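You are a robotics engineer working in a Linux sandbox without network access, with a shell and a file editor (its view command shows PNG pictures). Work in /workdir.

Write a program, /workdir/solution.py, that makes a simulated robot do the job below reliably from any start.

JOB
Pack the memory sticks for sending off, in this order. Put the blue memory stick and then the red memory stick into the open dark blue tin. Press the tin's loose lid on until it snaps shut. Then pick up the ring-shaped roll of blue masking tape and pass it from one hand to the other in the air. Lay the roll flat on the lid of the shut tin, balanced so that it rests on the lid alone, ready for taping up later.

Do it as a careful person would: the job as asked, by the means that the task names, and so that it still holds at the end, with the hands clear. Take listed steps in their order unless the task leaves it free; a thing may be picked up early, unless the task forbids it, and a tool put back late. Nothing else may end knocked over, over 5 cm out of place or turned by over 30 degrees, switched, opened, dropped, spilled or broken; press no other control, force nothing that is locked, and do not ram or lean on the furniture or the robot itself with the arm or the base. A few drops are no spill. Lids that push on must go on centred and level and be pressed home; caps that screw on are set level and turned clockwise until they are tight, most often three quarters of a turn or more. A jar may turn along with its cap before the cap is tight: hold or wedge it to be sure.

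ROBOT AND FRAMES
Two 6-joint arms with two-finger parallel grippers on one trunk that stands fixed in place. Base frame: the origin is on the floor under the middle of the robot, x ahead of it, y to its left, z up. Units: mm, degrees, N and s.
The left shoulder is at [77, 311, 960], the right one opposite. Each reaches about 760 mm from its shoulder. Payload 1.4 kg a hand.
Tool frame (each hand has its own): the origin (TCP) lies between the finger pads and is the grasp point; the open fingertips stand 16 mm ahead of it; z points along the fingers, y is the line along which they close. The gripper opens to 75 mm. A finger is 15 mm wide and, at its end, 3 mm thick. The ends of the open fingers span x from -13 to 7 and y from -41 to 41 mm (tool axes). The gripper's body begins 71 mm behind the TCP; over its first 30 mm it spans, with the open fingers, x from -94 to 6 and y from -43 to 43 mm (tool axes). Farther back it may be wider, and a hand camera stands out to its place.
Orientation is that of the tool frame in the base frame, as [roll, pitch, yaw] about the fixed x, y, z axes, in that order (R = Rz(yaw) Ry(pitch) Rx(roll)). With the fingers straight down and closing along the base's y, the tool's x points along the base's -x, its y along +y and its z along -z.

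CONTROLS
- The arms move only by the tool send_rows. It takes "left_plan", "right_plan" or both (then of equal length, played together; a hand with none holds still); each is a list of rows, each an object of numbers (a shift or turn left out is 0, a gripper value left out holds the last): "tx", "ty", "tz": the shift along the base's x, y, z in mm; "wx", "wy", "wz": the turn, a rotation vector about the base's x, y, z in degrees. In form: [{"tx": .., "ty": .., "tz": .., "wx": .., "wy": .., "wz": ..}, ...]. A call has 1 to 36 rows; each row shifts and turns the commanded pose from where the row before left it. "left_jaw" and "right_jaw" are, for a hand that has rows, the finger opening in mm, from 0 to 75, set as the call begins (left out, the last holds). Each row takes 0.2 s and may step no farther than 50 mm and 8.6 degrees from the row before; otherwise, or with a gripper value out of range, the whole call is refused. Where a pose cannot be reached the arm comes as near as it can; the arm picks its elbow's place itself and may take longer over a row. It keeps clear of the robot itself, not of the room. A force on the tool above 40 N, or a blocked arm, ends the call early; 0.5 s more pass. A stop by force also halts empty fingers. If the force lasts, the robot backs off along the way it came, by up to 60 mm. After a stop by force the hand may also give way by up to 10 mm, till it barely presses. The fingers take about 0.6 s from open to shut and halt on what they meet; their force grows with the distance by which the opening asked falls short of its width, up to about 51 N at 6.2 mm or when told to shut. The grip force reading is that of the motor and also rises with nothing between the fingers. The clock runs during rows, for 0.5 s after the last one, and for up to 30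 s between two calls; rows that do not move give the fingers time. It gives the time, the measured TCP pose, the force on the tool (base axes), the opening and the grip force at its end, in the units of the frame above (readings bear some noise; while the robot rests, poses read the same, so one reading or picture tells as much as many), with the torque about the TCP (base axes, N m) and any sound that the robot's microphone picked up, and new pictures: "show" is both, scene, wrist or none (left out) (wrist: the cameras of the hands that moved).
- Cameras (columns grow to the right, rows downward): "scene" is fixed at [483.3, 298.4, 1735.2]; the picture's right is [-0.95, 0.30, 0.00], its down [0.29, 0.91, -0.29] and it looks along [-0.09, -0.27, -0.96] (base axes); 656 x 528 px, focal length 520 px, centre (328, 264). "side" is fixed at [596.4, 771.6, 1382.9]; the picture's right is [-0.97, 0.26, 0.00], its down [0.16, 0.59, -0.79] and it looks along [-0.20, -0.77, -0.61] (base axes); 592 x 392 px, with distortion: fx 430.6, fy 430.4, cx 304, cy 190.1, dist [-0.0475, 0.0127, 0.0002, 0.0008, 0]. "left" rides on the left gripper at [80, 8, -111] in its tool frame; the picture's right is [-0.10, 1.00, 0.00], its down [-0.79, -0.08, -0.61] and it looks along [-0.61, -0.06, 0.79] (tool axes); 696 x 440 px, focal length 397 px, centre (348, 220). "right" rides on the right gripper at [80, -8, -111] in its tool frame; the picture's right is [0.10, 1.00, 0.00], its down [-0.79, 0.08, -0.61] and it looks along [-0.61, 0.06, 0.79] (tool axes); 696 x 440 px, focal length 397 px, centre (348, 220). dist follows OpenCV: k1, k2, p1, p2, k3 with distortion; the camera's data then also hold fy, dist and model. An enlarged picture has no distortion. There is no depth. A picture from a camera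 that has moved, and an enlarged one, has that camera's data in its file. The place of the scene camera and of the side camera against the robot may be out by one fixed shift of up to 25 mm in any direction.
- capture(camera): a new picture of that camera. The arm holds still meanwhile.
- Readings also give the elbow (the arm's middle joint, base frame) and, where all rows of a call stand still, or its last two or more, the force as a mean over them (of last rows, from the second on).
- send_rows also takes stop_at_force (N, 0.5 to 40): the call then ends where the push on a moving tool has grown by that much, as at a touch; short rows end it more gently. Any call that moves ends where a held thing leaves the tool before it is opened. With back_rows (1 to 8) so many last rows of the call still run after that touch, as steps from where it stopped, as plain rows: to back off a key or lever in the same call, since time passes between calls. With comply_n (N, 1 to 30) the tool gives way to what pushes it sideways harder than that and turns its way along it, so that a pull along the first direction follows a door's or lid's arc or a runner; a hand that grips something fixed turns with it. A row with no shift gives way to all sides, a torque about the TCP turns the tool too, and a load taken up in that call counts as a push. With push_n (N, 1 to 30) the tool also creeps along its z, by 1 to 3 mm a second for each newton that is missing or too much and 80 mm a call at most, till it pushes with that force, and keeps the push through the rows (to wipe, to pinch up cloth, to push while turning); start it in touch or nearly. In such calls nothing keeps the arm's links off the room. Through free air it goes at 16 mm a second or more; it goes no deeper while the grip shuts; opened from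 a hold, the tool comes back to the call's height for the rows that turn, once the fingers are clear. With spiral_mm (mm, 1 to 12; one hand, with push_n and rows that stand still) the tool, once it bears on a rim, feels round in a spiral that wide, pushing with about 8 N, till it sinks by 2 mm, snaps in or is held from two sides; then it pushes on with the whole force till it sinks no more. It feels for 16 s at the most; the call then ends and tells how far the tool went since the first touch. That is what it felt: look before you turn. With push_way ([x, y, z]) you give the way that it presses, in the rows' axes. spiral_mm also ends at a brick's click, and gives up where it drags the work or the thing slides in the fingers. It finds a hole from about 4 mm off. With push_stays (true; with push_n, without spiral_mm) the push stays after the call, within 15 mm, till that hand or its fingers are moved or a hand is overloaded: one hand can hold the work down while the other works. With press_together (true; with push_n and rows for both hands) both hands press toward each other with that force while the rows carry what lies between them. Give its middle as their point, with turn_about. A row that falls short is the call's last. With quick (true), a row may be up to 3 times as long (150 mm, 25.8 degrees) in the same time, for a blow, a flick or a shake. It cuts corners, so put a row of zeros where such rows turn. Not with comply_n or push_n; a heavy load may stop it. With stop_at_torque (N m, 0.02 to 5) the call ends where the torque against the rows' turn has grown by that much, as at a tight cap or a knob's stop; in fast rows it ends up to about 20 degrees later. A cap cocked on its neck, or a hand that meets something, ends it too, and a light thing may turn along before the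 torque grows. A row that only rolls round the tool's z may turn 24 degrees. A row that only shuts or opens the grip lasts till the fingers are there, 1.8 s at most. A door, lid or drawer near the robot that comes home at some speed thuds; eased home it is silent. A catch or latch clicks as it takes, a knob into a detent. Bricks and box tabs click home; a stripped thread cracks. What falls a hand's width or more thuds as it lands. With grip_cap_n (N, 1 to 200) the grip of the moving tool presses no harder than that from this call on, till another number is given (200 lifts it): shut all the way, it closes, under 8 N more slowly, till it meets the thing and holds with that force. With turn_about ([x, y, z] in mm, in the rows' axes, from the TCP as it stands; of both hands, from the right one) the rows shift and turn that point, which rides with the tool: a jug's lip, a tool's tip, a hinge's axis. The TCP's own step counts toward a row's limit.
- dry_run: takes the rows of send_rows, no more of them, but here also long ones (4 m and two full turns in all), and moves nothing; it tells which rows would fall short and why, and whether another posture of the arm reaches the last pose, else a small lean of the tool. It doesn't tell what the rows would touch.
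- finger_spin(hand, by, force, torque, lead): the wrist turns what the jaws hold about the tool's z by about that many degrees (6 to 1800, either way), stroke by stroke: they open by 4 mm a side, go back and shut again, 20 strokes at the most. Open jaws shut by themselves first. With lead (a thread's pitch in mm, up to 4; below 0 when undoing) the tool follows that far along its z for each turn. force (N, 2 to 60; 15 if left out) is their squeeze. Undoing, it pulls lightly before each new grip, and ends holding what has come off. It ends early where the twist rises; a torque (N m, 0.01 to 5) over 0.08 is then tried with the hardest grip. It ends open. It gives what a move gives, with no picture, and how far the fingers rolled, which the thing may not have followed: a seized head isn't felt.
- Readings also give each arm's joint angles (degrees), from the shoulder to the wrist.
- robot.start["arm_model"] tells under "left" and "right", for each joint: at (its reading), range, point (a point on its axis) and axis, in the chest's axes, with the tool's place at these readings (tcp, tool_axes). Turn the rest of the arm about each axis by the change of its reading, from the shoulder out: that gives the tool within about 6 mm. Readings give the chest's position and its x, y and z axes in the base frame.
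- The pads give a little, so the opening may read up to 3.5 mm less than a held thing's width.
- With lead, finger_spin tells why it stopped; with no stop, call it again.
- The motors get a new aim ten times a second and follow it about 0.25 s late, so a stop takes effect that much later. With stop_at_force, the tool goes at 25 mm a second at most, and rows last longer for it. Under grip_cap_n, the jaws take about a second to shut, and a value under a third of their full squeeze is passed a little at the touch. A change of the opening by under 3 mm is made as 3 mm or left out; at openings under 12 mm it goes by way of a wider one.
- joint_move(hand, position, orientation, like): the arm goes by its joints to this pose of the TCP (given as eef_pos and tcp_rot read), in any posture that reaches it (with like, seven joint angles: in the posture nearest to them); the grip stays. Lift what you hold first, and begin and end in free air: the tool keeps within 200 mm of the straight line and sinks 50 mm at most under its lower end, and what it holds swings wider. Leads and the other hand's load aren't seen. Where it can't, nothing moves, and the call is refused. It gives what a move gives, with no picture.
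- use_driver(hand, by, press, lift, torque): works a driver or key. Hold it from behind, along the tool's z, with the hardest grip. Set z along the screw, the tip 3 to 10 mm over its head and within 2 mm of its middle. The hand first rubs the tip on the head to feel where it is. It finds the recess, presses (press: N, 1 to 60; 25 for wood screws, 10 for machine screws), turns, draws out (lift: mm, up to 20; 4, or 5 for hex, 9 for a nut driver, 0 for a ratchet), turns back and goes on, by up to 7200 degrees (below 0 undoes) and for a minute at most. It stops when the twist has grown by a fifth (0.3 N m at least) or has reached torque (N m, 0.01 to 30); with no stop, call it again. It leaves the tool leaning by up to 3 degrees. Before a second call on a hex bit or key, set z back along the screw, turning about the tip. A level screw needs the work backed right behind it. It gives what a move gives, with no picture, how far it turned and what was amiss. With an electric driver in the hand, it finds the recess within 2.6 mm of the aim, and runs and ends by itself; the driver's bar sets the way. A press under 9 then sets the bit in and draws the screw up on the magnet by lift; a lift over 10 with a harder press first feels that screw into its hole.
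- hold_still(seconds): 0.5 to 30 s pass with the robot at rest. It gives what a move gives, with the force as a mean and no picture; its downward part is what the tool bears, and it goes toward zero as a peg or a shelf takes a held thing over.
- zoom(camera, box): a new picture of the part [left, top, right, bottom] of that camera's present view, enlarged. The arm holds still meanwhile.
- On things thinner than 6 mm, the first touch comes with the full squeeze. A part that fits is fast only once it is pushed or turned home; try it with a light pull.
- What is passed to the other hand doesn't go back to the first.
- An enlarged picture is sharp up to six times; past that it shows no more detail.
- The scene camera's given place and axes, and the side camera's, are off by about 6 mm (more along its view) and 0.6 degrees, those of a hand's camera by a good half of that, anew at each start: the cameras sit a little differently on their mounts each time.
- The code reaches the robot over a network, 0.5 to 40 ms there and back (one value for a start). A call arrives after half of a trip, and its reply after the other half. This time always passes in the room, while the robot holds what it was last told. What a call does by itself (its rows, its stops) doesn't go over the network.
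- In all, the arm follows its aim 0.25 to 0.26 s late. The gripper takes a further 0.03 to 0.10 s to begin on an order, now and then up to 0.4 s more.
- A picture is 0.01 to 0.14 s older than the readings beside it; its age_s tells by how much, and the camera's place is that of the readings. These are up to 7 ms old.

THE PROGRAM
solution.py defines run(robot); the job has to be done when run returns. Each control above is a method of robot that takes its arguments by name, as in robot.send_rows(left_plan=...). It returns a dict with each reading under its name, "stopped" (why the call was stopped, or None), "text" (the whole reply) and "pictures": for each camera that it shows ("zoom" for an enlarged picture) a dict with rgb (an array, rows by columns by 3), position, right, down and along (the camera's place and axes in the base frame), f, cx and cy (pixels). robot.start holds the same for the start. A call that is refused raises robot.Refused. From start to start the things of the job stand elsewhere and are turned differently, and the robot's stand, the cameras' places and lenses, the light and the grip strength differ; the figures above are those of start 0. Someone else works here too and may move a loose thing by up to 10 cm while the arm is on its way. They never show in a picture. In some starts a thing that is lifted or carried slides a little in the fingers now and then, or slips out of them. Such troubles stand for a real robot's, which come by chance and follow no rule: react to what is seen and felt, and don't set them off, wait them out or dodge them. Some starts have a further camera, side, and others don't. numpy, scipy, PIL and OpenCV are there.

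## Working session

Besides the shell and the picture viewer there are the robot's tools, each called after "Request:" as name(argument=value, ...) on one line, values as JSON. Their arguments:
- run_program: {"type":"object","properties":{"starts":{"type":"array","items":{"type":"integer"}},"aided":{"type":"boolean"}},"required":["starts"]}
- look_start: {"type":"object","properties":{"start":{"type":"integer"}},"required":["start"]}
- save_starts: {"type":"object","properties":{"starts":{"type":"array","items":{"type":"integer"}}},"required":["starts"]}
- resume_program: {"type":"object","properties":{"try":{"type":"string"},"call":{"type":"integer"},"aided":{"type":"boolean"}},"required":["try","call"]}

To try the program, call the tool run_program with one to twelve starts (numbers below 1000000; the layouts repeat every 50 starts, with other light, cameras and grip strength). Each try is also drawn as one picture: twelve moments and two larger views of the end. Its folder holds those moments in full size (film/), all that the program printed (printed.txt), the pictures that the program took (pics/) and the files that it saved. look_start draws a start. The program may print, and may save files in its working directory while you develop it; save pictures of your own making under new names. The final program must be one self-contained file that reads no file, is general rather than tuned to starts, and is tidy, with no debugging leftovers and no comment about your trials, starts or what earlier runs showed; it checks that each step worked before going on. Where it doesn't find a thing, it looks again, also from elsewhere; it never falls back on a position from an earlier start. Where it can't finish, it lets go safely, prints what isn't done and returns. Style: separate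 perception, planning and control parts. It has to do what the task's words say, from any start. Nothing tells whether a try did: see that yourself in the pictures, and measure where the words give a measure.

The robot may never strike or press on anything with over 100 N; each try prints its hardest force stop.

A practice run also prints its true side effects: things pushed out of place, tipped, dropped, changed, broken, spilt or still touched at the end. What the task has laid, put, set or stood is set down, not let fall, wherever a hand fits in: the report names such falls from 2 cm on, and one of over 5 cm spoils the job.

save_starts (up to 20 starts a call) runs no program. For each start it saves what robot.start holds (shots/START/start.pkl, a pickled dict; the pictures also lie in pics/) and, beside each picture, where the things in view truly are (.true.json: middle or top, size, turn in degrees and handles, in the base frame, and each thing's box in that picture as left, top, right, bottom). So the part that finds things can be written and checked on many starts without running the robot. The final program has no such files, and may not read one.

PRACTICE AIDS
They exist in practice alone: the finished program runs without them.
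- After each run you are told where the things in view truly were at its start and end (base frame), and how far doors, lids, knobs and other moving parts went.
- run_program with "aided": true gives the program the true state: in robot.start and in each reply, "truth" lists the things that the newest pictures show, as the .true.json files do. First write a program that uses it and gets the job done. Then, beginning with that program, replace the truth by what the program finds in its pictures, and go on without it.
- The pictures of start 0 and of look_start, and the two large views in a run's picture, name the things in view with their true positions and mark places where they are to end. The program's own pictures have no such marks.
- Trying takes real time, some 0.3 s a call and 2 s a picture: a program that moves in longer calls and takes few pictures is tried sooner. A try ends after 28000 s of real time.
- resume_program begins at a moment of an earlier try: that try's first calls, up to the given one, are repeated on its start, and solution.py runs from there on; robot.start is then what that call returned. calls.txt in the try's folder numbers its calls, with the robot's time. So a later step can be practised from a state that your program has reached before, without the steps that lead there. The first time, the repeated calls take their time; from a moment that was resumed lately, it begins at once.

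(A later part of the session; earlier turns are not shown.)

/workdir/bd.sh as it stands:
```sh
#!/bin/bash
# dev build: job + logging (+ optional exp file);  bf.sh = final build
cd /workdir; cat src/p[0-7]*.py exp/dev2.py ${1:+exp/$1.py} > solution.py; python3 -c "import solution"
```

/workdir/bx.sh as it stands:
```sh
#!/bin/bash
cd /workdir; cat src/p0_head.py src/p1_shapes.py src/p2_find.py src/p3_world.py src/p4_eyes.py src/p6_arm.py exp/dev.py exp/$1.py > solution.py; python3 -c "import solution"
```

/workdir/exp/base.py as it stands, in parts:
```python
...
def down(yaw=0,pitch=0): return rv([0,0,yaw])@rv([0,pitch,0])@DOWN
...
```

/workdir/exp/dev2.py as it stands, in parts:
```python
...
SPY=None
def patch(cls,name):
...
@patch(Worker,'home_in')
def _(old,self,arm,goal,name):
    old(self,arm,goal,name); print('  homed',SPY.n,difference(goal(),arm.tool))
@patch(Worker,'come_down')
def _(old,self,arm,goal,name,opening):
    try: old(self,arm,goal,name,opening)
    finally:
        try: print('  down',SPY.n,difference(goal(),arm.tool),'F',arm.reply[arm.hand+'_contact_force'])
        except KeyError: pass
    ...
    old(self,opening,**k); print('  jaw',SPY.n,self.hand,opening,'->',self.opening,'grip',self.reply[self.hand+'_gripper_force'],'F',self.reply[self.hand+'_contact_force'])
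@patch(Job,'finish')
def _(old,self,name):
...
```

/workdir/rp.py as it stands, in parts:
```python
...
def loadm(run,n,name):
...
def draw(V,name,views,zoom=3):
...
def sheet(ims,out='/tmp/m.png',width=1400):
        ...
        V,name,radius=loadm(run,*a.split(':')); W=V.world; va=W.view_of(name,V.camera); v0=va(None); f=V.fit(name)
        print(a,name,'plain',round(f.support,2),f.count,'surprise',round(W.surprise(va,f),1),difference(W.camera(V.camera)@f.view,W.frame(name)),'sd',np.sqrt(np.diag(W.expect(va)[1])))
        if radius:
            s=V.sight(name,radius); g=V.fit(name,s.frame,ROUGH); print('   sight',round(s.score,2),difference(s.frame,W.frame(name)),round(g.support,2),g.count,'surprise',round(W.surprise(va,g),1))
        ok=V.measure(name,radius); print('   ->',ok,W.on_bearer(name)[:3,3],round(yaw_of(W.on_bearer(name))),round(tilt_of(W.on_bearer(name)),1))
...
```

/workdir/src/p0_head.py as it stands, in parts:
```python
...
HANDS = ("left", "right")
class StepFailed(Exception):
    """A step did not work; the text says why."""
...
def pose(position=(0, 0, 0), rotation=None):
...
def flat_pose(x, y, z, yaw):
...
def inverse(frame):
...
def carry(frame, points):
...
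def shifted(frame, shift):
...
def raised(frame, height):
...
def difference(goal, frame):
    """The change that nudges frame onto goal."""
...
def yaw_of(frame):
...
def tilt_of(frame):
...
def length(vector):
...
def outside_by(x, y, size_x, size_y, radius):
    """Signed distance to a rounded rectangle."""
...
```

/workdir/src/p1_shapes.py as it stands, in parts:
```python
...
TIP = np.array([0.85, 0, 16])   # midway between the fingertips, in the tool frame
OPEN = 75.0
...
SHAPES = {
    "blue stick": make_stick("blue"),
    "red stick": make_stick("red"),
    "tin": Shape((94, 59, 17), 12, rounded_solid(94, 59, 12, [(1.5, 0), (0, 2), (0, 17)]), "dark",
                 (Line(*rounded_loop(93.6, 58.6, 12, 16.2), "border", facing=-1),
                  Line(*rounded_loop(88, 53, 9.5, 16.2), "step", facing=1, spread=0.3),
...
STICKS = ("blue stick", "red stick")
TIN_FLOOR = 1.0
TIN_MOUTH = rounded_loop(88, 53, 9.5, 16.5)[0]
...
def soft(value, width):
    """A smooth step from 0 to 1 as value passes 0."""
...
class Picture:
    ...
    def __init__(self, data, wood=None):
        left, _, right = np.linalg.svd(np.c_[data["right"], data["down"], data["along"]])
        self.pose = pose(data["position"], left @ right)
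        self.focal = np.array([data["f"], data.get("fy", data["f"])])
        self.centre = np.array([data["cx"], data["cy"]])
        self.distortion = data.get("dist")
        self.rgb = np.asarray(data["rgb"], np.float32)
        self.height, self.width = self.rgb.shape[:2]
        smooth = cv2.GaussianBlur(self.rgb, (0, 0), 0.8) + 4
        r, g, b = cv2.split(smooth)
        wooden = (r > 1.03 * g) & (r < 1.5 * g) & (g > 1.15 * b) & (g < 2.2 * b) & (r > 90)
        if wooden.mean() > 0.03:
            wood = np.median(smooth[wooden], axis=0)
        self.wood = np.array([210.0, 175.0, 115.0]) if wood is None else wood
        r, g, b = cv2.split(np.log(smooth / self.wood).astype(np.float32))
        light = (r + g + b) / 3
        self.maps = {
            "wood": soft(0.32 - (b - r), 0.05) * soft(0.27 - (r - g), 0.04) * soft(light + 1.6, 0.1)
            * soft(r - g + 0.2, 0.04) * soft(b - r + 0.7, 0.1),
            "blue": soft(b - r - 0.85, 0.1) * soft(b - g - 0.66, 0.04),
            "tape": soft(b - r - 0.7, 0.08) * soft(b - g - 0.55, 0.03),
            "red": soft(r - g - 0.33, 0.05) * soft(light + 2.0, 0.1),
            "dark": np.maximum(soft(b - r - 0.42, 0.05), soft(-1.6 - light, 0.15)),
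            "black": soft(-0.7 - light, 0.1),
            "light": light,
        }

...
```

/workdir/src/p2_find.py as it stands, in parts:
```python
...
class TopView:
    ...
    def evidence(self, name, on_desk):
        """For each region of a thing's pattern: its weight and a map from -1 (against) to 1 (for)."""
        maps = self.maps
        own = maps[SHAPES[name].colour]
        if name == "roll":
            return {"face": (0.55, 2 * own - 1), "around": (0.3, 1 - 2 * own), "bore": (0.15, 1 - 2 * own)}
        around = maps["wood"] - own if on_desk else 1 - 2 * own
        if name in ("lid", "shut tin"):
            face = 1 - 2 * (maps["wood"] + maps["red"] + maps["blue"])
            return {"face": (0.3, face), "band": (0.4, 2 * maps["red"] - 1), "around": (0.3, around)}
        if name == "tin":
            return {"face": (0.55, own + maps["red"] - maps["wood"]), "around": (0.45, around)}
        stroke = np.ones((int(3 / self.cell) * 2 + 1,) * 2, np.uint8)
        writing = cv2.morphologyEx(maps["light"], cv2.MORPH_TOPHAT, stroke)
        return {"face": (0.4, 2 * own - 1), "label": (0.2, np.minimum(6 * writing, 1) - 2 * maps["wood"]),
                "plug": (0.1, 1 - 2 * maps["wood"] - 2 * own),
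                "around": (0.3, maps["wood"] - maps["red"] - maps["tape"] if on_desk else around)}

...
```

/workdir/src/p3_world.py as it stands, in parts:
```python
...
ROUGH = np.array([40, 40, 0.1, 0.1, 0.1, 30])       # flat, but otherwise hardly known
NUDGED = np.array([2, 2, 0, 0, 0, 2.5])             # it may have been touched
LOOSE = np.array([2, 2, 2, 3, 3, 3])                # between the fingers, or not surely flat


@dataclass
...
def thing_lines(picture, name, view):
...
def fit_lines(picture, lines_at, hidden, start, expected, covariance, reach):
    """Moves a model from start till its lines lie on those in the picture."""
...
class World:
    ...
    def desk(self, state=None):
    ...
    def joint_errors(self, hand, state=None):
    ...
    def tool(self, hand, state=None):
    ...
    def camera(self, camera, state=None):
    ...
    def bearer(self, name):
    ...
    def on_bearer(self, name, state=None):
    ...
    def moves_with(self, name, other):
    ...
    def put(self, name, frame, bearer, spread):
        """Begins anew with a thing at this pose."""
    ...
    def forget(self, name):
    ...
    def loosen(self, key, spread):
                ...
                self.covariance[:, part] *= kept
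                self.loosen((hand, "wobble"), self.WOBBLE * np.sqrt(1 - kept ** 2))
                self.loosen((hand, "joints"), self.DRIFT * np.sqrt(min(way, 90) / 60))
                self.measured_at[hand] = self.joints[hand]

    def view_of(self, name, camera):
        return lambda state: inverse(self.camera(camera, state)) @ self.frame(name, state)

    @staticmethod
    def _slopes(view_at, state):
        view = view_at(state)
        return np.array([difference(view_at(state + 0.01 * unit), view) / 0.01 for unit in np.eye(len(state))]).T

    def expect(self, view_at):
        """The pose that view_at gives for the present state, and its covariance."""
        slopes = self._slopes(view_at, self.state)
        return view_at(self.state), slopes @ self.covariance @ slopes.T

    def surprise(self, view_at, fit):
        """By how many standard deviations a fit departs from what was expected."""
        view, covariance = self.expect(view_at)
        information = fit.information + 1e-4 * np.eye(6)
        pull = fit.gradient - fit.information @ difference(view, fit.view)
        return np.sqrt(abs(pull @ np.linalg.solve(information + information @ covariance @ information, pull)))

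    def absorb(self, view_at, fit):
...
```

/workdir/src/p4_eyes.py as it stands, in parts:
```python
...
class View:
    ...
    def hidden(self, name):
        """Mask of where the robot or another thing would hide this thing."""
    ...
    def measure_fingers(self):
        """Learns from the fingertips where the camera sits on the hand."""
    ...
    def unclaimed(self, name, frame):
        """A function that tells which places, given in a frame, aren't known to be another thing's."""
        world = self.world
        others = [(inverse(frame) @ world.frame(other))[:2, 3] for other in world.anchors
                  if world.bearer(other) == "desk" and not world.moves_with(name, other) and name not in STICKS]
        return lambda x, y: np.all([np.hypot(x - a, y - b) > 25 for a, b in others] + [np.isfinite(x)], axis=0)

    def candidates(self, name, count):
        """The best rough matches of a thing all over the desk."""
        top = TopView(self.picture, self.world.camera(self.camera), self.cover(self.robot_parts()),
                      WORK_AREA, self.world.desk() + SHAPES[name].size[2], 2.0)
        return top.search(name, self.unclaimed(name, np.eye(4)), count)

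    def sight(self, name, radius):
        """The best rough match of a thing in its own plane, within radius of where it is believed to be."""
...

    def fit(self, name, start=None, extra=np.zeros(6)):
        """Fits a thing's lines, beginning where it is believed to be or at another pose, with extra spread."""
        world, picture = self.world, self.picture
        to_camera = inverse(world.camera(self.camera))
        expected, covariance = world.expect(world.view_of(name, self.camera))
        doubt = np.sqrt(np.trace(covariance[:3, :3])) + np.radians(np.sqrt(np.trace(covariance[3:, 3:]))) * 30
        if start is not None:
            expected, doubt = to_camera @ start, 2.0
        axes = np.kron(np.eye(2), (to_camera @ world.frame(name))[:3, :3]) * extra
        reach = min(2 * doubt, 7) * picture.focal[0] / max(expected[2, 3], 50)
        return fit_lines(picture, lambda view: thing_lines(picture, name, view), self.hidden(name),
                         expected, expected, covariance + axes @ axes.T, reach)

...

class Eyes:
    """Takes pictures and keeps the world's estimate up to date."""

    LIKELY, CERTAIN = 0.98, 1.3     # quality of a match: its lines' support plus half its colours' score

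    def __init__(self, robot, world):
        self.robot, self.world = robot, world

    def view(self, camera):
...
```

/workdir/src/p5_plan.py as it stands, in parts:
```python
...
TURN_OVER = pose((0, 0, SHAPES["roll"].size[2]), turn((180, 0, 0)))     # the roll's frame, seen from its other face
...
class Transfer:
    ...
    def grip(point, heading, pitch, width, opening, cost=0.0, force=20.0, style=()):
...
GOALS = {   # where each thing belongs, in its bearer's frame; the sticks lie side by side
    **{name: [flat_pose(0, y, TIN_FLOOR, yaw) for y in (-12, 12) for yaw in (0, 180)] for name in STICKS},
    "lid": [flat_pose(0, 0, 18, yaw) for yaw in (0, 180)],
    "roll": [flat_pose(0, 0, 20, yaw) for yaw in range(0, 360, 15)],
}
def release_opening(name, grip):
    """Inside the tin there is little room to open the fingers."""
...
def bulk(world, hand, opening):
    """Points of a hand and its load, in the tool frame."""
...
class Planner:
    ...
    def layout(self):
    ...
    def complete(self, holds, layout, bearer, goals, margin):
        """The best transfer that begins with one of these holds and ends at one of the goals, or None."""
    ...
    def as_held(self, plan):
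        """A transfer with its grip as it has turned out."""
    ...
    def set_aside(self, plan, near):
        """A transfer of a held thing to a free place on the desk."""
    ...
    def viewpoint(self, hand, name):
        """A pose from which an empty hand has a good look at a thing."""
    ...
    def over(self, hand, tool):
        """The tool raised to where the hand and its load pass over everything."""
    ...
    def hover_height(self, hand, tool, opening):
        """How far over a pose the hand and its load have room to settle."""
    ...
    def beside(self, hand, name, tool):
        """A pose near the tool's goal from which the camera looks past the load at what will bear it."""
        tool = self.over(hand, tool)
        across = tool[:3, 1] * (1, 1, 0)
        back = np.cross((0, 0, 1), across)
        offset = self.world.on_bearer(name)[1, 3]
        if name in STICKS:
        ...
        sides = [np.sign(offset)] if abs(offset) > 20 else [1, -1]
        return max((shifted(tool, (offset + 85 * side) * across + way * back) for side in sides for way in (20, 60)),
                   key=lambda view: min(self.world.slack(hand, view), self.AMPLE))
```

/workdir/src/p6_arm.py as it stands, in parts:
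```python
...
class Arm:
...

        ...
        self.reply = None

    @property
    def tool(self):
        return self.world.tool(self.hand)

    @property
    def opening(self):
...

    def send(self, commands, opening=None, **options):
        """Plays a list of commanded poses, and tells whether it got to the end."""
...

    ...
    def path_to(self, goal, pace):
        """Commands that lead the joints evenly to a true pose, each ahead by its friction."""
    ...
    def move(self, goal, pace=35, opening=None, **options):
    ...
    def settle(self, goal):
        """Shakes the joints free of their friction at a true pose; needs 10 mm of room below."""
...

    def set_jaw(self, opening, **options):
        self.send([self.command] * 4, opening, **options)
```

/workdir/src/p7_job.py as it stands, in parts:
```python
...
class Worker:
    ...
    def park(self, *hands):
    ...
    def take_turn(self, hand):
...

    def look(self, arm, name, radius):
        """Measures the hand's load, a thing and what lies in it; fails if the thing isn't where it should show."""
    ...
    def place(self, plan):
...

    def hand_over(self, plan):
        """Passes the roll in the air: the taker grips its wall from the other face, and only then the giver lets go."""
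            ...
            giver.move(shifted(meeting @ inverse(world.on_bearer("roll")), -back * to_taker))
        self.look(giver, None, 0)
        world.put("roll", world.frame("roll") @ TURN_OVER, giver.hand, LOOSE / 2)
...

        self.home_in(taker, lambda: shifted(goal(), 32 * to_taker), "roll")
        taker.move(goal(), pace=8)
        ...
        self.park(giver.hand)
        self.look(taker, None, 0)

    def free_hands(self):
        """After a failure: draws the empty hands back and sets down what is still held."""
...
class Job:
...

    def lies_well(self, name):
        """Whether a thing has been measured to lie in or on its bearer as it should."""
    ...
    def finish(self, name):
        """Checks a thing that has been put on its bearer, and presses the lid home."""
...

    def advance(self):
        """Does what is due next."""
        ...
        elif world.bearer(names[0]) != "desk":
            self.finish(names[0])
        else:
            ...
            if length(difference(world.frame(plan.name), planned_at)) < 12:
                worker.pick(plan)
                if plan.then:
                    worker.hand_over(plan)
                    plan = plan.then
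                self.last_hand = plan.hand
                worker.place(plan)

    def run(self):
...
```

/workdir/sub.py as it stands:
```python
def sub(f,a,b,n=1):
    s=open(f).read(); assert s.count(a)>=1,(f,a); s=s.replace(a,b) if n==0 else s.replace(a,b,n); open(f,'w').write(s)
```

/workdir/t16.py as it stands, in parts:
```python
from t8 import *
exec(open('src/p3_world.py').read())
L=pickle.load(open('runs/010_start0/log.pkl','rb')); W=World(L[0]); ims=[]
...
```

View /tmp/m.png

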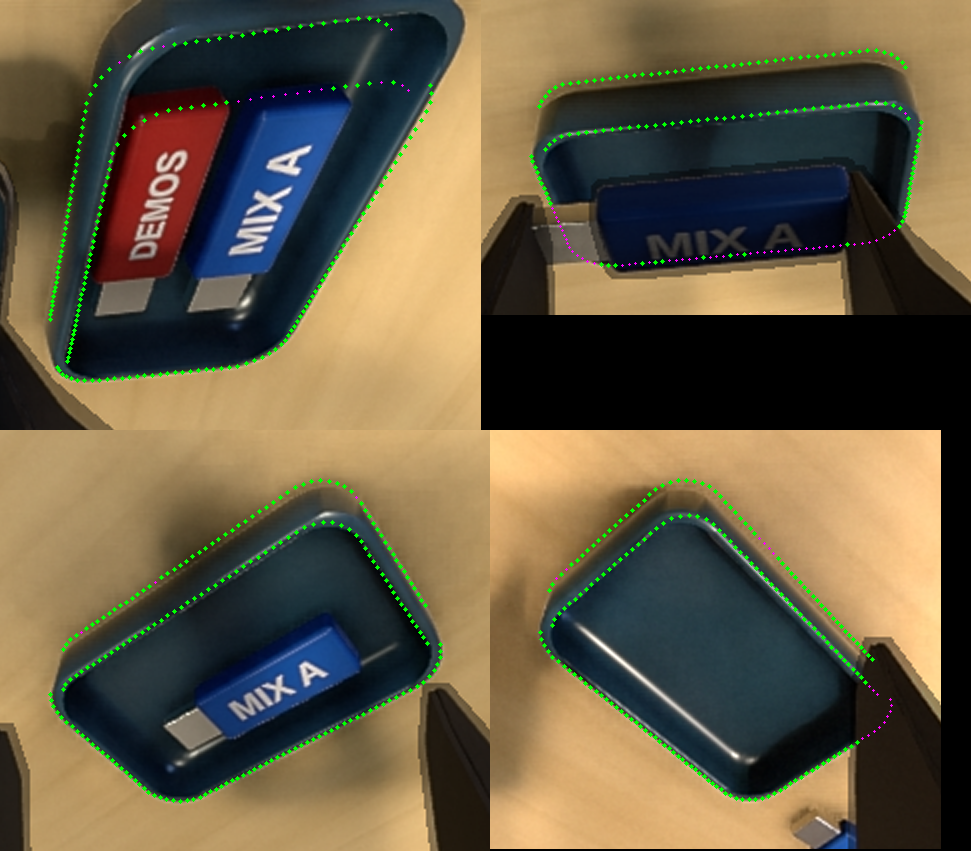

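```bash
cd /workdir
python3 - <<'E'
from sub import sub
sub('src/p1_shapes.py','TIN_FLOOR = 1.0','TIN_FLOOR = 4.0')
sub('src/p1_shapes.py','''            "red": soft''','''            "cool": soft(b - r - 0.85, 0.1),
            "red": soft''')
sub('src/p2_find.py','''        return {"face": (0.4, 2 * own - 1), "label": (0.2, np.minimum(6 * writing, 1) - 2 * maps["wood"]),
                "plug": (0.1, 1 - 2 * maps["wood"] - 2 * own),
                "around": (0.3,''','''        return {"face": (0.4, 2 * own - 1), "label": (0.2, np.minimum(6 * writing, 1) - 2 * maps["wood"]),
                "plug": (0.1, 1 - 2 * (maps["wood"] + maps["red"] + maps["cool"])),
                "around": (0.3,''')
f='src/p3_world.py'
sub(f,'''LOOSE = np.array([2, 2, 2, 3, 3, 3])                # between the fingers, or not surely flat
''','''LOOSE = np.array([2, 2, 2, 3, 3, 3])                # between the fingers, or not surely flat
SLIPPED = np.array([6, 0.5, 6, 2, 12, 2])           # it may have slid between the fingers
''')
sub(f,'''    def surprise(self, view_at, fit):
        """By how many standard deviations a fit departs from what was expected."""
        view, covariance = self.expect(view_at)
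        information''','''    @staticmethod
    def surprise(fit, view, covariance):
        """By how many standard deviations a fit departs from an expected pose."""
        information''')
f='src/p4_eyes.py'
s=open(f).read(); a=s.index('    def fit(self'); b=s.index('class Eyes')
s=s[:a]+'''    def expect(self, name, freedom=np.zeros(6)):
        """A thing's pose in the camera's frame and its covariance, given some more freedom on its bearer."""
        world = self.world
        expected, covariance = world.expect(world.view_of(name, self.camera))
        axes = np.kron(np.eye(2), world.view_of(world.bearer(name), self.camera)(None)[:3, :3]) * freedom
        return expected, covariance + axes @ axes.T

    def fit(self, name, start=None, freedom=np.zeros(6)):
        """Fits a thing's lines, beginning where it is believed to be or at another pose."""
        picture = self.picture
        expected, covariance = self.expect(name, freedom)
        doubt = np.sqrt(np.trace(covariance[:3, :3])) + np.radians(np.sqrt(np.trace(covariance[3:, 3:]))) * 30
        if start is not None:
            expected, doubt = inverse(self.world.camera(self.camera)) @ start, 2.0
        reach = min(2 * doubt, 7) * picture.focal[0] / max(expected[2, 3], 50)
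        return fit_lines(picture, lambda view: thing_lines(picture, name, view), self.hidden(name),
                         expected, expected, covariance, reach)

    def measure(self, name, radius=0):
        """Measures a thing where it is believed to be or, failing that, within radius; tells if it was there."""
        world = self.world
        freedom = SLIPPED if world.bearer(name) in HANDS else ROUGH
        at_rest, moved = self.expect(name), self.expect(name, freedom)

        def credit(fit):
            return (fit.count >= 20) * (fit.support - np.clip((world.surprise(fit, *moved) - 4) / 15, 0, 0.2))

        fits = [self.fit(name)]
        if radius and (credit(fits[0]) < 0.85 or world.surprise(fits[0], *at_rest) > 4):
            sighting = self.sight(name, radius)
            fits.append(self.fit(name, None, freedom))
            if sighting.score > 0.25:
                fits.append(self.fit(name, sighting.frame, freedom))
        best = max(fits, key=credit)
        askew = world.surprise(best, *moved) > 7
        if credit(best) < 0.6 or askew and "tin" in name:
            return False
        if world.surprise(best, *at_rest) > 5:
            world.loosen(name, freedom + 3 * LOOSE * askew)
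        world.absorb(world.view_of(name, self.camera), best)
        return True


'''+s[b:]
open(f,'w').write(s)
sub(f,'''        others = [(inverse(frame) @ world.frame(other))[:2, 3] for other in world.anchors
                  if world.bearer(other) == "desk" and not world.moves_with(name, other) and name not in STICKS]
        return lambda x, y: np.all([np.hypot(x - a, y - b) > 25 for a, b in others] + [np.isfinite(x)], axis=0)
''','''        others = [(inverse(frame) @ world.frame(other))[:3, 3] for other in world.anchors
                  if other != name and name not in STICKS]
        return lambda x, y: np.all([np.hypot(x - a, y - b) > 25 for a, b, level in others if abs(level) < 3]
                                   + [np.isfinite(x)], axis=0)
''')
sub(f,'self.unclaimed(name, np.eye(4))','self.unclaimed(name, self.world.frame("desk"))')
f='src/p6_arm.py'
sub(f,'''    SHAKE = ''','''    STIFFNESS = np.radians([80, 80, 80, 10, 10, 10])            # N m for each degree
    SHAKE = ''')
sub(f,'''    def set_jaw''','''    def push_down(self, force):
        """Winds the joints up so that the fingertips, which must be in touch, push straight down."""
        joints, forward = self.world.joints[self.hand], self.kinematics.forward
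        true = joints + self.world.joint_errors(self.hand)
        rises = np.array([(forward(true + 0.1 * unit) - forward(true))[2] @ (*TIP, 1) for unit in np.eye(6)])
        lead = -force * rises / np.radians(0.1) / 1000 / self.STIFFNESS
        return self.send([forward(joints + lead + np.clip(lead, -self.FRICTION, self.FRICTION))] * 2)

    def set_jaw''')
f='src/p7_job.py'
s=open(f).read(); a=s.index('    def look(self'); b=s.index('    def hand_over')
s=s[:a]+'''    def look(self, arm, name=None, radius=0):
        """Measures the hand's load and a thing; with a radius to seek it in, fails if the thing isn't there."""
        world, view = self.world, self.eyes.view(arm.hand)
        if world.load(arm.hand):
            view.measure(world.load(arm.hand), 15)
        else:
            view.measure_fingers()
        if name in SHAPES and not view.measure(name, radius) and radius:
            if world.bearer(name) not in HANDS:
                world.forget(name)
            raise StepFailed(f"the {name} is not where it was")
        return view

    def inspect(self, hand, name):
        arm = self.take_turn(hand)
        arm.move(self.planner.viewpoint(hand, name), opening=OPEN)
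        return self.look(arm, name, 120)

    def home_in(self, arm, goal, name, tolerance):
        """Settles a hand at goal(), a pose that follows from what its camera sees of a thing."""
        for _ in range(5):
            arm.move(goal(), pace=15)
            arm.settle(goal())
            self.look(arm, name)
            miss = difference(goal(), arm.tool)
            if length(miss[:2]) < tolerance and abs(miss[2]) < 3 and length(miss[3:]) < 2:
                return
            if length(miss[:3]) > 20:
                break
        if length(miss[:3]) > 4:
            raise StepFailed(f"the {arm.hand} hand could not be lined up with the {name}")

    def come_down(self, arm, goal, name, opening, tolerance=2.0):
        """Brings a hand over goal(), lines it up there and lowers it."""
        planner = self.planner
        arm.move(planner.over(arm.hand, goal()), opening=None if self.world.load(arm.hand) else opening)
        height = planner.hover_height(arm.hand, goal(), opening)
        self.home_in(arm, lambda: raised(goal(), height), name, tolerance)
        arm.move(raised(goal(), -self.OVERSHOOT), pace=8)
        if arm.tool[2, 3] > goal()[2, 3] + 5:
            raise StepFailed(f"the {arm.hand} hand met something on its way down")

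    def rise(self, arm):
        arm.move(self.planner.over(arm.hand, arm.tool), pace=15)

    def grasp(self, arm, name, grip):
        """Shuts the fingers on a thing, which centres it between them."""
        arm.set_jaw(0, grip_cap_n=grip.force)
        if abs(arm.opening - grip.width) > 4.5:
            arm.set_jaw(grip.opening)
            raise StepFailed(f"the {arm.hand} hand did not get hold of the {name}")
        held = inverse(arm.tool) @ self.world.frame(name)
        held[1, 3] = inverse(grip.tool)[1, 3]
        self.world.put(name, arm.tool @ held, arm.hand, LOOSE)

    def pick(self, plan):
        arm, origin = self.arms[plan.hand], self.world.frame(plan.name)
        self.come_down(arm, lambda: self.world.frame(plan.name) @ plan.grip.tool, plan.name, plan.grip.opening)
        self.grasp(arm, plan.name, plan.grip)
        self.holding = plan, origin
        self.rise(arm)
        self.look(arm)

    def bring(self, plan, tolerance=2.0):
        """Lowers a held thing onto its bearer, after a look past it; gives the transfer as it was done."""
        world, planner, arm, name = self.world, self.planner, self.arms[plan.hand], plan.name

        def goal():
            return world.frame(plan.bearer) @ plan.goal @ inverse(world.on_bearer(name))

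        if plan.bearer != "desk":
            arm.move(planner.beside(plan.hand, name, goal()))
            view = self.look(arm, plan.bearer, 120)
            for stick in STICKS:
                if name in STICKS and world.bearer(stick) == "tin":
                    world.loosen(stick, NUDGED)
                    view.measure(stick, 30)
            plan = planner.complete([planner.as_held(plan)], planner.layout(), plan.bearer, GOALS[name], planner.TIGHT)
            if plan is None:
                raise StepFailed(f"the {name} cannot be put in its place as it is held")
        self.come_down(arm, goal, plan.bearer, release_opening(name, plan.grip), tolerance)
        return plan

    def release(self, plan):
        world, arm = self.world, self.arms[plan.hand]
        landed, level = world.frame(plan.name), (world.frame(plan.bearer) @ plan.goal)[2, 3]
        arm.set_jaw(release_opening(plan.name, plan.grip))
        world.put(plan.name, flat_pose(*landed[:2, 3], level, yaw_of(landed)), plan.bearer,
                  NUDGED if plan.bearer == "desk" else LOOSE)
        self.rise(arm)

    def press_on(self, plan):
        """Sets the lid on the tin and, still holding it, presses harder and harder till it is heard to snap."""
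        world, arm = self.world, self.arms[plan.hand]
        for _ in range(4):
            plan, snapped = self.bring(plan, tolerance=1.1), False
            if length((world.frame("lid") - world.frame("tin"))[:2, 3]) < 2.2:
                snapped = any(arm.push_down(force) and "snap" in arm.heard for force in (6, 12, 17, 22, 28))
                arm.push_down(1)
            if snapped:
                return plan
            world.loosen("tin", NUDGED)
            world.loosen("lid", SLIPPED / 3)
            self.rise(arm)
        raise StepFailed("the lid did not snap")

'''+s[b:]
s=s.replace('self.look(giver, None, 0)','self.look(giver)').replace('self.look(taker, None, 0)','self.look(taker)').replace('32 * to_taker), "roll")','32 * to_taker), "roll", 2.0)')
a=s.index('    def free_hands'); b=s.index('# =====',a)
s=s[:a]+'''    def put_down(self, arm):
        """Sets a hand's load on a free spot or, if that fails, on whatever is below it."""
        world, load = self.world, self.world.load(arm.hand)
        if load == "roll" and world.on_bearer(load)[2, 2] > 0:
            world.put(load, world.frame(load) @ TURN_OVER, arm.hand, LOOSE)
        try:
            self.rise(arm)
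            self.look(arm)
            self.release(self.bring(self.planner.set_aside(*self.holding)))
        except StepFailed:
            lowest = carry(arm.tool, bulk(world, arm.hand, arm.opening))[:, 2].min()
            arm.send(arm.path_to(raised(arm.tool, world.desk() - lowest), 8), stop_at_force=12)
            arm.set_jaw(OPEN)
            world.forget(load)
            raise

    def free_hands(self):
        """After a failure: draws the empty hands back and sets down what is still held."""
        world = self.world
        for arm in self.arms.values():
            if world.load(arm.hand) and arm.opening < self.holding[0].grip.width - 8:
                world.forget(world.load(arm.hand))
            if not world.load(arm.hand) and arm.tool[2, 3] < world.desk() + 180:
                arm.move(shifted(arm.tool, -50 * arm.tool[:3, 2]), pace=15)
                self.park(arm.hand)
        for arm in self.arms.values():
            if world.load(arm.hand):
                self.put_down(arm)


'''+s[b:]
a=s.index('    def lies_well'); b=s.index('    def advance')
s=s[:a]+'''    def check(self, name):
        """Looks whether a thing lies in or on its bearer as it should; if not, it counts as lying about."""
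        world, worker = self.world, self.worker
        if name not in STICKS:
            worker.inspect(self.last_hand, name)
        elif not worker.inspect(self.last_hand, "tin").measure(name, 30):
            world.forget(name)
            raise StepFailed(f"the {name} is not to be seen in the tin")
        frame = world.on_bearer(name)
        x, y, z = carry(frame, SHAPES[name].body).T
        inside = outside_by(x, y, 88, 53, 9.5).max() < 3 and z.max() < 17
        balanced = length(frame[:2, 3]) < 8 and tilt_of(frame) < 5
        if not (name in STICKS and inside or name == "roll" and balanced):
            world.put(name, world.frame(name), "desk", LOOSE)
            raise StepFailed(f"the {name} does not sit as it should")
        self.done.add(name)

    def carry_out(self, plan):
        world, worker = self.world, self.worker
        worker.pick(plan)
        if plan.then:
            worker.hand_over(plan)
            plan = plan.then
        self.last_hand = plan.hand
        if plan.name == "lid" and plan.bearer == "tin":
            plan = worker.press_on(plan)
            self.done.add("lid")
            worker.release(plan)
            lid = world.frame("lid")
            world.forget("tin")
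            world.put("shut tin", flat_pose(*lid[:2, 3], world.desk(), yaw_of(lid)), "desk", ROUGH)
        else:
            worker.release(worker.bring(plan))

'''+s[b:]
s=s.replace('self.finish(names[0])','self.check(names[0])').replace('''                worker.pick(plan)
                if plan.then:
                    worker.hand_over(plan)
                    plan = plan.then
                self.last_hand = plan.hand
                worker.place(plan)
''','''                self.carry_out(plan)
''')
open(f,'w').write(s)
sub('src/p6_arm.py','''    def send(self''','''    @property
    def heard(self):
        return str(self.reply.get("heard"))

    def send(self''')
f='exp/dev2.py'
sub(f,"""def _(old,self,arm,goal,name):
    old(self,arm,goal,name);""","""def _(old,self,arm,goal,name,*a):
    old(self,arm,goal,name,*a);""")
sub(f,"""name,opening):
    try: old(self,arm,goal,name,opening)""","""name,*a):
    try: old(self,arm,goal,name,*a)""")
sub(f,"@patch(Job,'finish')","""@patch(Arm,'push_down')
def _(old,self,force):
    ok=old(self,force); T=SPY.truth; print('  push',SPY.n,force,self.tool[:3,3],'F',self.reply[self.hand+'_contact_force'],*[(T[k]['centre'],T[k]['foot_top_z'][0]) for k in ('tin','lid') if k in T]); return ok
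@patch(Job,'check')""")
sub('rp.py','round(W.surprise(va,f),1)','round(W.surprise(f,*V.expect(name)),1),round(W.surprise(f,*V.expect(name,ROUGH)),1)')
sub('rp.py','round(W.surprise(va,g),1)','round(W.surprise(g,*V.expect(name)),1),round(W.surprise(g,*V.expect(name,ROUGH)),1)')
E
python3 rp.py 013_start0 156:tin 132:lid; ./bd.sh
```

```text
156:tin tin plain 0.87 176 surprise 9.5 7.9 [ 2.7 -2.7 -8.7  5.5 -1.5  2.7] sd [4.1 3.5 3.5 0.8 2.2 1.7]
   sight 0.65 [-1.3 15.8 -0.  -0.   0.   3.3] 0.79 134 surprise 7.1 5.9
   -> False [461.3  -3.8   0. ] 82 0.1
132:lid lid plain 0.51 145 surprise 3.0 2.9 [ 0.9  1.7  7.6 -0.8  4.9 -1.9] sd [4.2 4.7 3.9 3.1 3.1 3.1]
   sight 0.9 [ 4.7  7.9 -0.2  0.   0.   0.2] 0.72 201 surprise 2.6 0.8
   -> True [462.9  -1.5  17.8] 81 2.5
```

```bash
cd /workdir && cat > t20.py <<'E'
from rp import *
V,name,r=loadm('013_start0',156,'tin'); W=V.world; s=V.sight(name,r); C=inverse(W.camera(V.camera))
g=V.fit(name,s.frame,ROUGH); print(difference(W.camera(V.camera)@g.view,W.frame(name)))
g2=V.fit(name,shifted(W.frame(name),(4,10,0)),ROUGH); print(difference(W.camera(V.camera)@g2.view,W.frame(name)),g2.support,W.surprise(g2,*V.expect(name,ROUGH)))
sheet([draw(V,name,[(v,(0,255,0))],2) for v in (C@s.frame,g.view,g2.view)])
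E
python3 t20.py
```

```text
[-5.2 17.6  4.5  3.9 -2.1  2.5]
[ 1.   8.9 -4.   0.3  1.5 -0.6] 0.9659090909090909 2.1601889498712596
```

View /tmp/m.png

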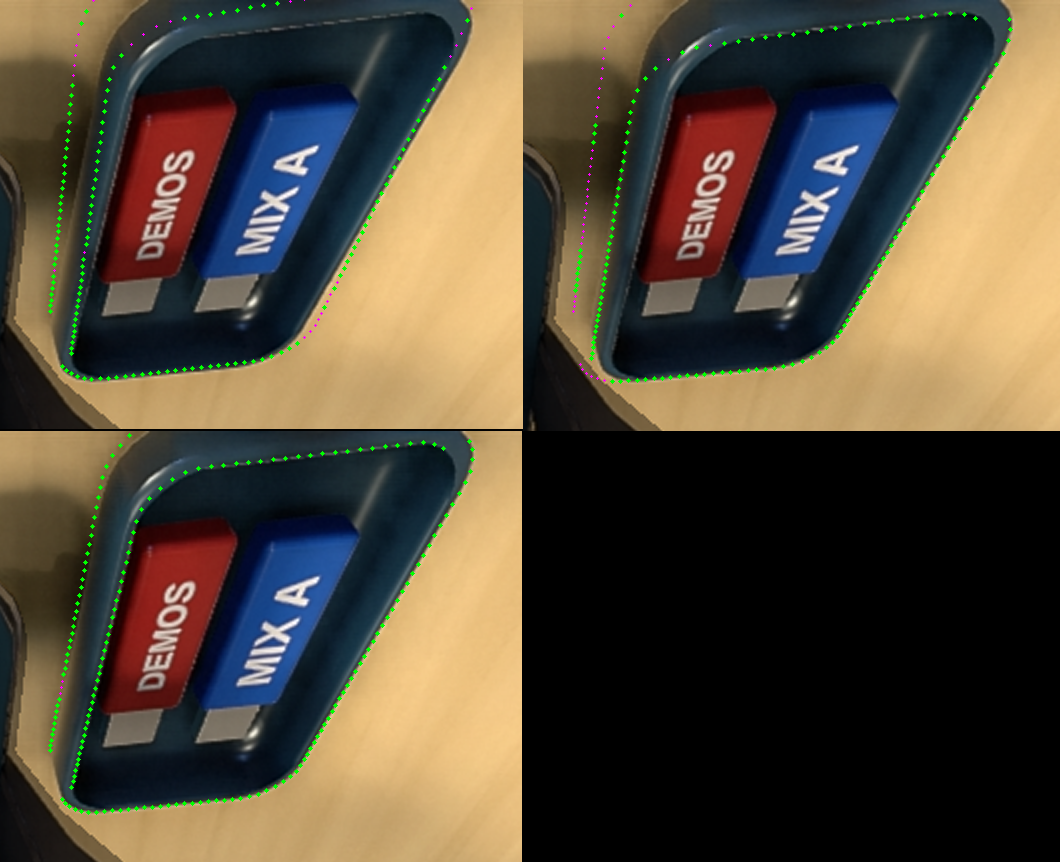

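```bash
cd /workdir && python3 - <<'E'
from sub import sub
sub('src/p4_eyes.py','''            if sighting.score > 0.25:
                fits.append(self.fit(name, sighting.frame, freedom))
''','''            for shift in ((0, 0), (6, 0), (-6, 0), (0, 6), (0, -6)):
                if sighting.score > 0.25 and (shift == (0, 0) or max(map(credit, fits)) < 0.88):
                    fits.append(self.fit(name, sighting.frame @ pose((*shift, 0)), freedom))
''')
sub('src/p5_plan.py','for way in (20, 60)','for way in (45, 75)')
E
python3 rp.py 013_start0 156:tin; ./bd.sh
```

```text
156:tin tin plain 0.87 176 surprise 9.5 7.9 [ 2.7 -2.7 -8.7  5.5 -1.5  2.7] sd [4.1 3.5 3.5 0.8 2.2 1.7]
   sight 0.65 [-1.3 15.8 -0.  -0.   0.   3.3] 0.79 134 surprise 7.1 5.9
   -> True [463.5  -1.    0. ] 80 0.1
```

Request:
run_program(starts=[0], aided=true)

```text
start 0: the program ran to its end; ended at 429 s after 224 calls; force stops 0; side effects: masking tape is still touched; picture: runs/014_start0/film.png
truly, at the start (base frame, mm): memory stick middle [500.0, 98.0, 754.0], turned 0.0 degrees; tin middle [466.0, -1.0, 758.0], turned 84.0 degrees; memory stick middle [510.0, -262.0, 754.0], turned 0.0 degrees; masking tape middle [566.0, 278.0, 762.0], turned -128.0 degrees; tin lid middle [510.0, -180.0, 751.0], turned 0.0 degrees; memory card middle [670.0, 467.0, 772.0], turned -90.0 degrees; memory card middle [670.0, 501.0, 772.0], turned -90.0 degrees; memory card middle [670.0, 433.0, 772.0], turned -90.0 degrees
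truly, at the end (base frame, mm): memory stick middle [520.0, 1.0, 758.0], turned -8.0 degrees; tin middle [506.0, 6.0, 758.0], turned 83.0 degrees; memory stick middle [494.0, 8.0, 758.0], turned -6.0 degrees; masking tape middle [266.0, 441.0, 964.0], turned -107.0 degrees; tin lid middle [506.0, 6.0, 769.0], turned 82.0 degrees
truly, parts that move: recorder level wheel turns from 0 (shut) to 270 (open) degrees: 135 at the start, 135 to 135 on the way, 135 at the end; top pedestal drawer slides from 0 (shut) to 455 (open) mm: 0 at the start, 0 to 0 on the way, 0 at the end; field recorder stop key slides from 0 (shut) to 2 (open) mm: -0 at the start, -0 to -0 on the way, -0 at the end; field recorder record key slides from 0 (shut) to 2 (open) mm: -0 at the start, -0 to -0 on the way, -0 at the end; recorder power switch slides from 0 (shut) to 8 (open) mm: 0 at the start, 0 to 0 on the way, 0 at the end; test key slides from 0 (shut) to 2 (open) mm: -0 at the start, -0 to -0 on the way, -0 at the end; tester switch turns from -12 (shut) to 12 (open) degrees: -12 at the start, -12 to -12 on the way, -12 at the end
Trouble: the blue stick is not to be seen in the tin.
Trouble: the blue stick is not to be seen in the tin.
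Trouble: the blue stick is not to be seen in the tin.
Trouble: the blue stick is not to be seen in the tin.
Trouble: the blue stick is not to be seen in the tin.
Trouble: the blue stick is not to be seen in the tin.
Trouble: the red stick does not sit as it should.
Trouble: the red stick is not where it was.
Trouble: the red stick is not to be seen in the tin.
Trouble: the red stick is not to be seen in the tin.
Trouble: the roll is not where it was.
Trouble: the right arm cannot reach [ 479. -106.  925.].
Trouble: the right arm cannot reach [ 479. -106.  925.].
Trouble: the right arm cannot reach [ 479. -106.  925.].
Trouble: the right arm cannot reach [ 479. -106.  925.].
Not done: passing the roll over and laying it on the lid.
END calls 224 clock 429.4 real 394
```

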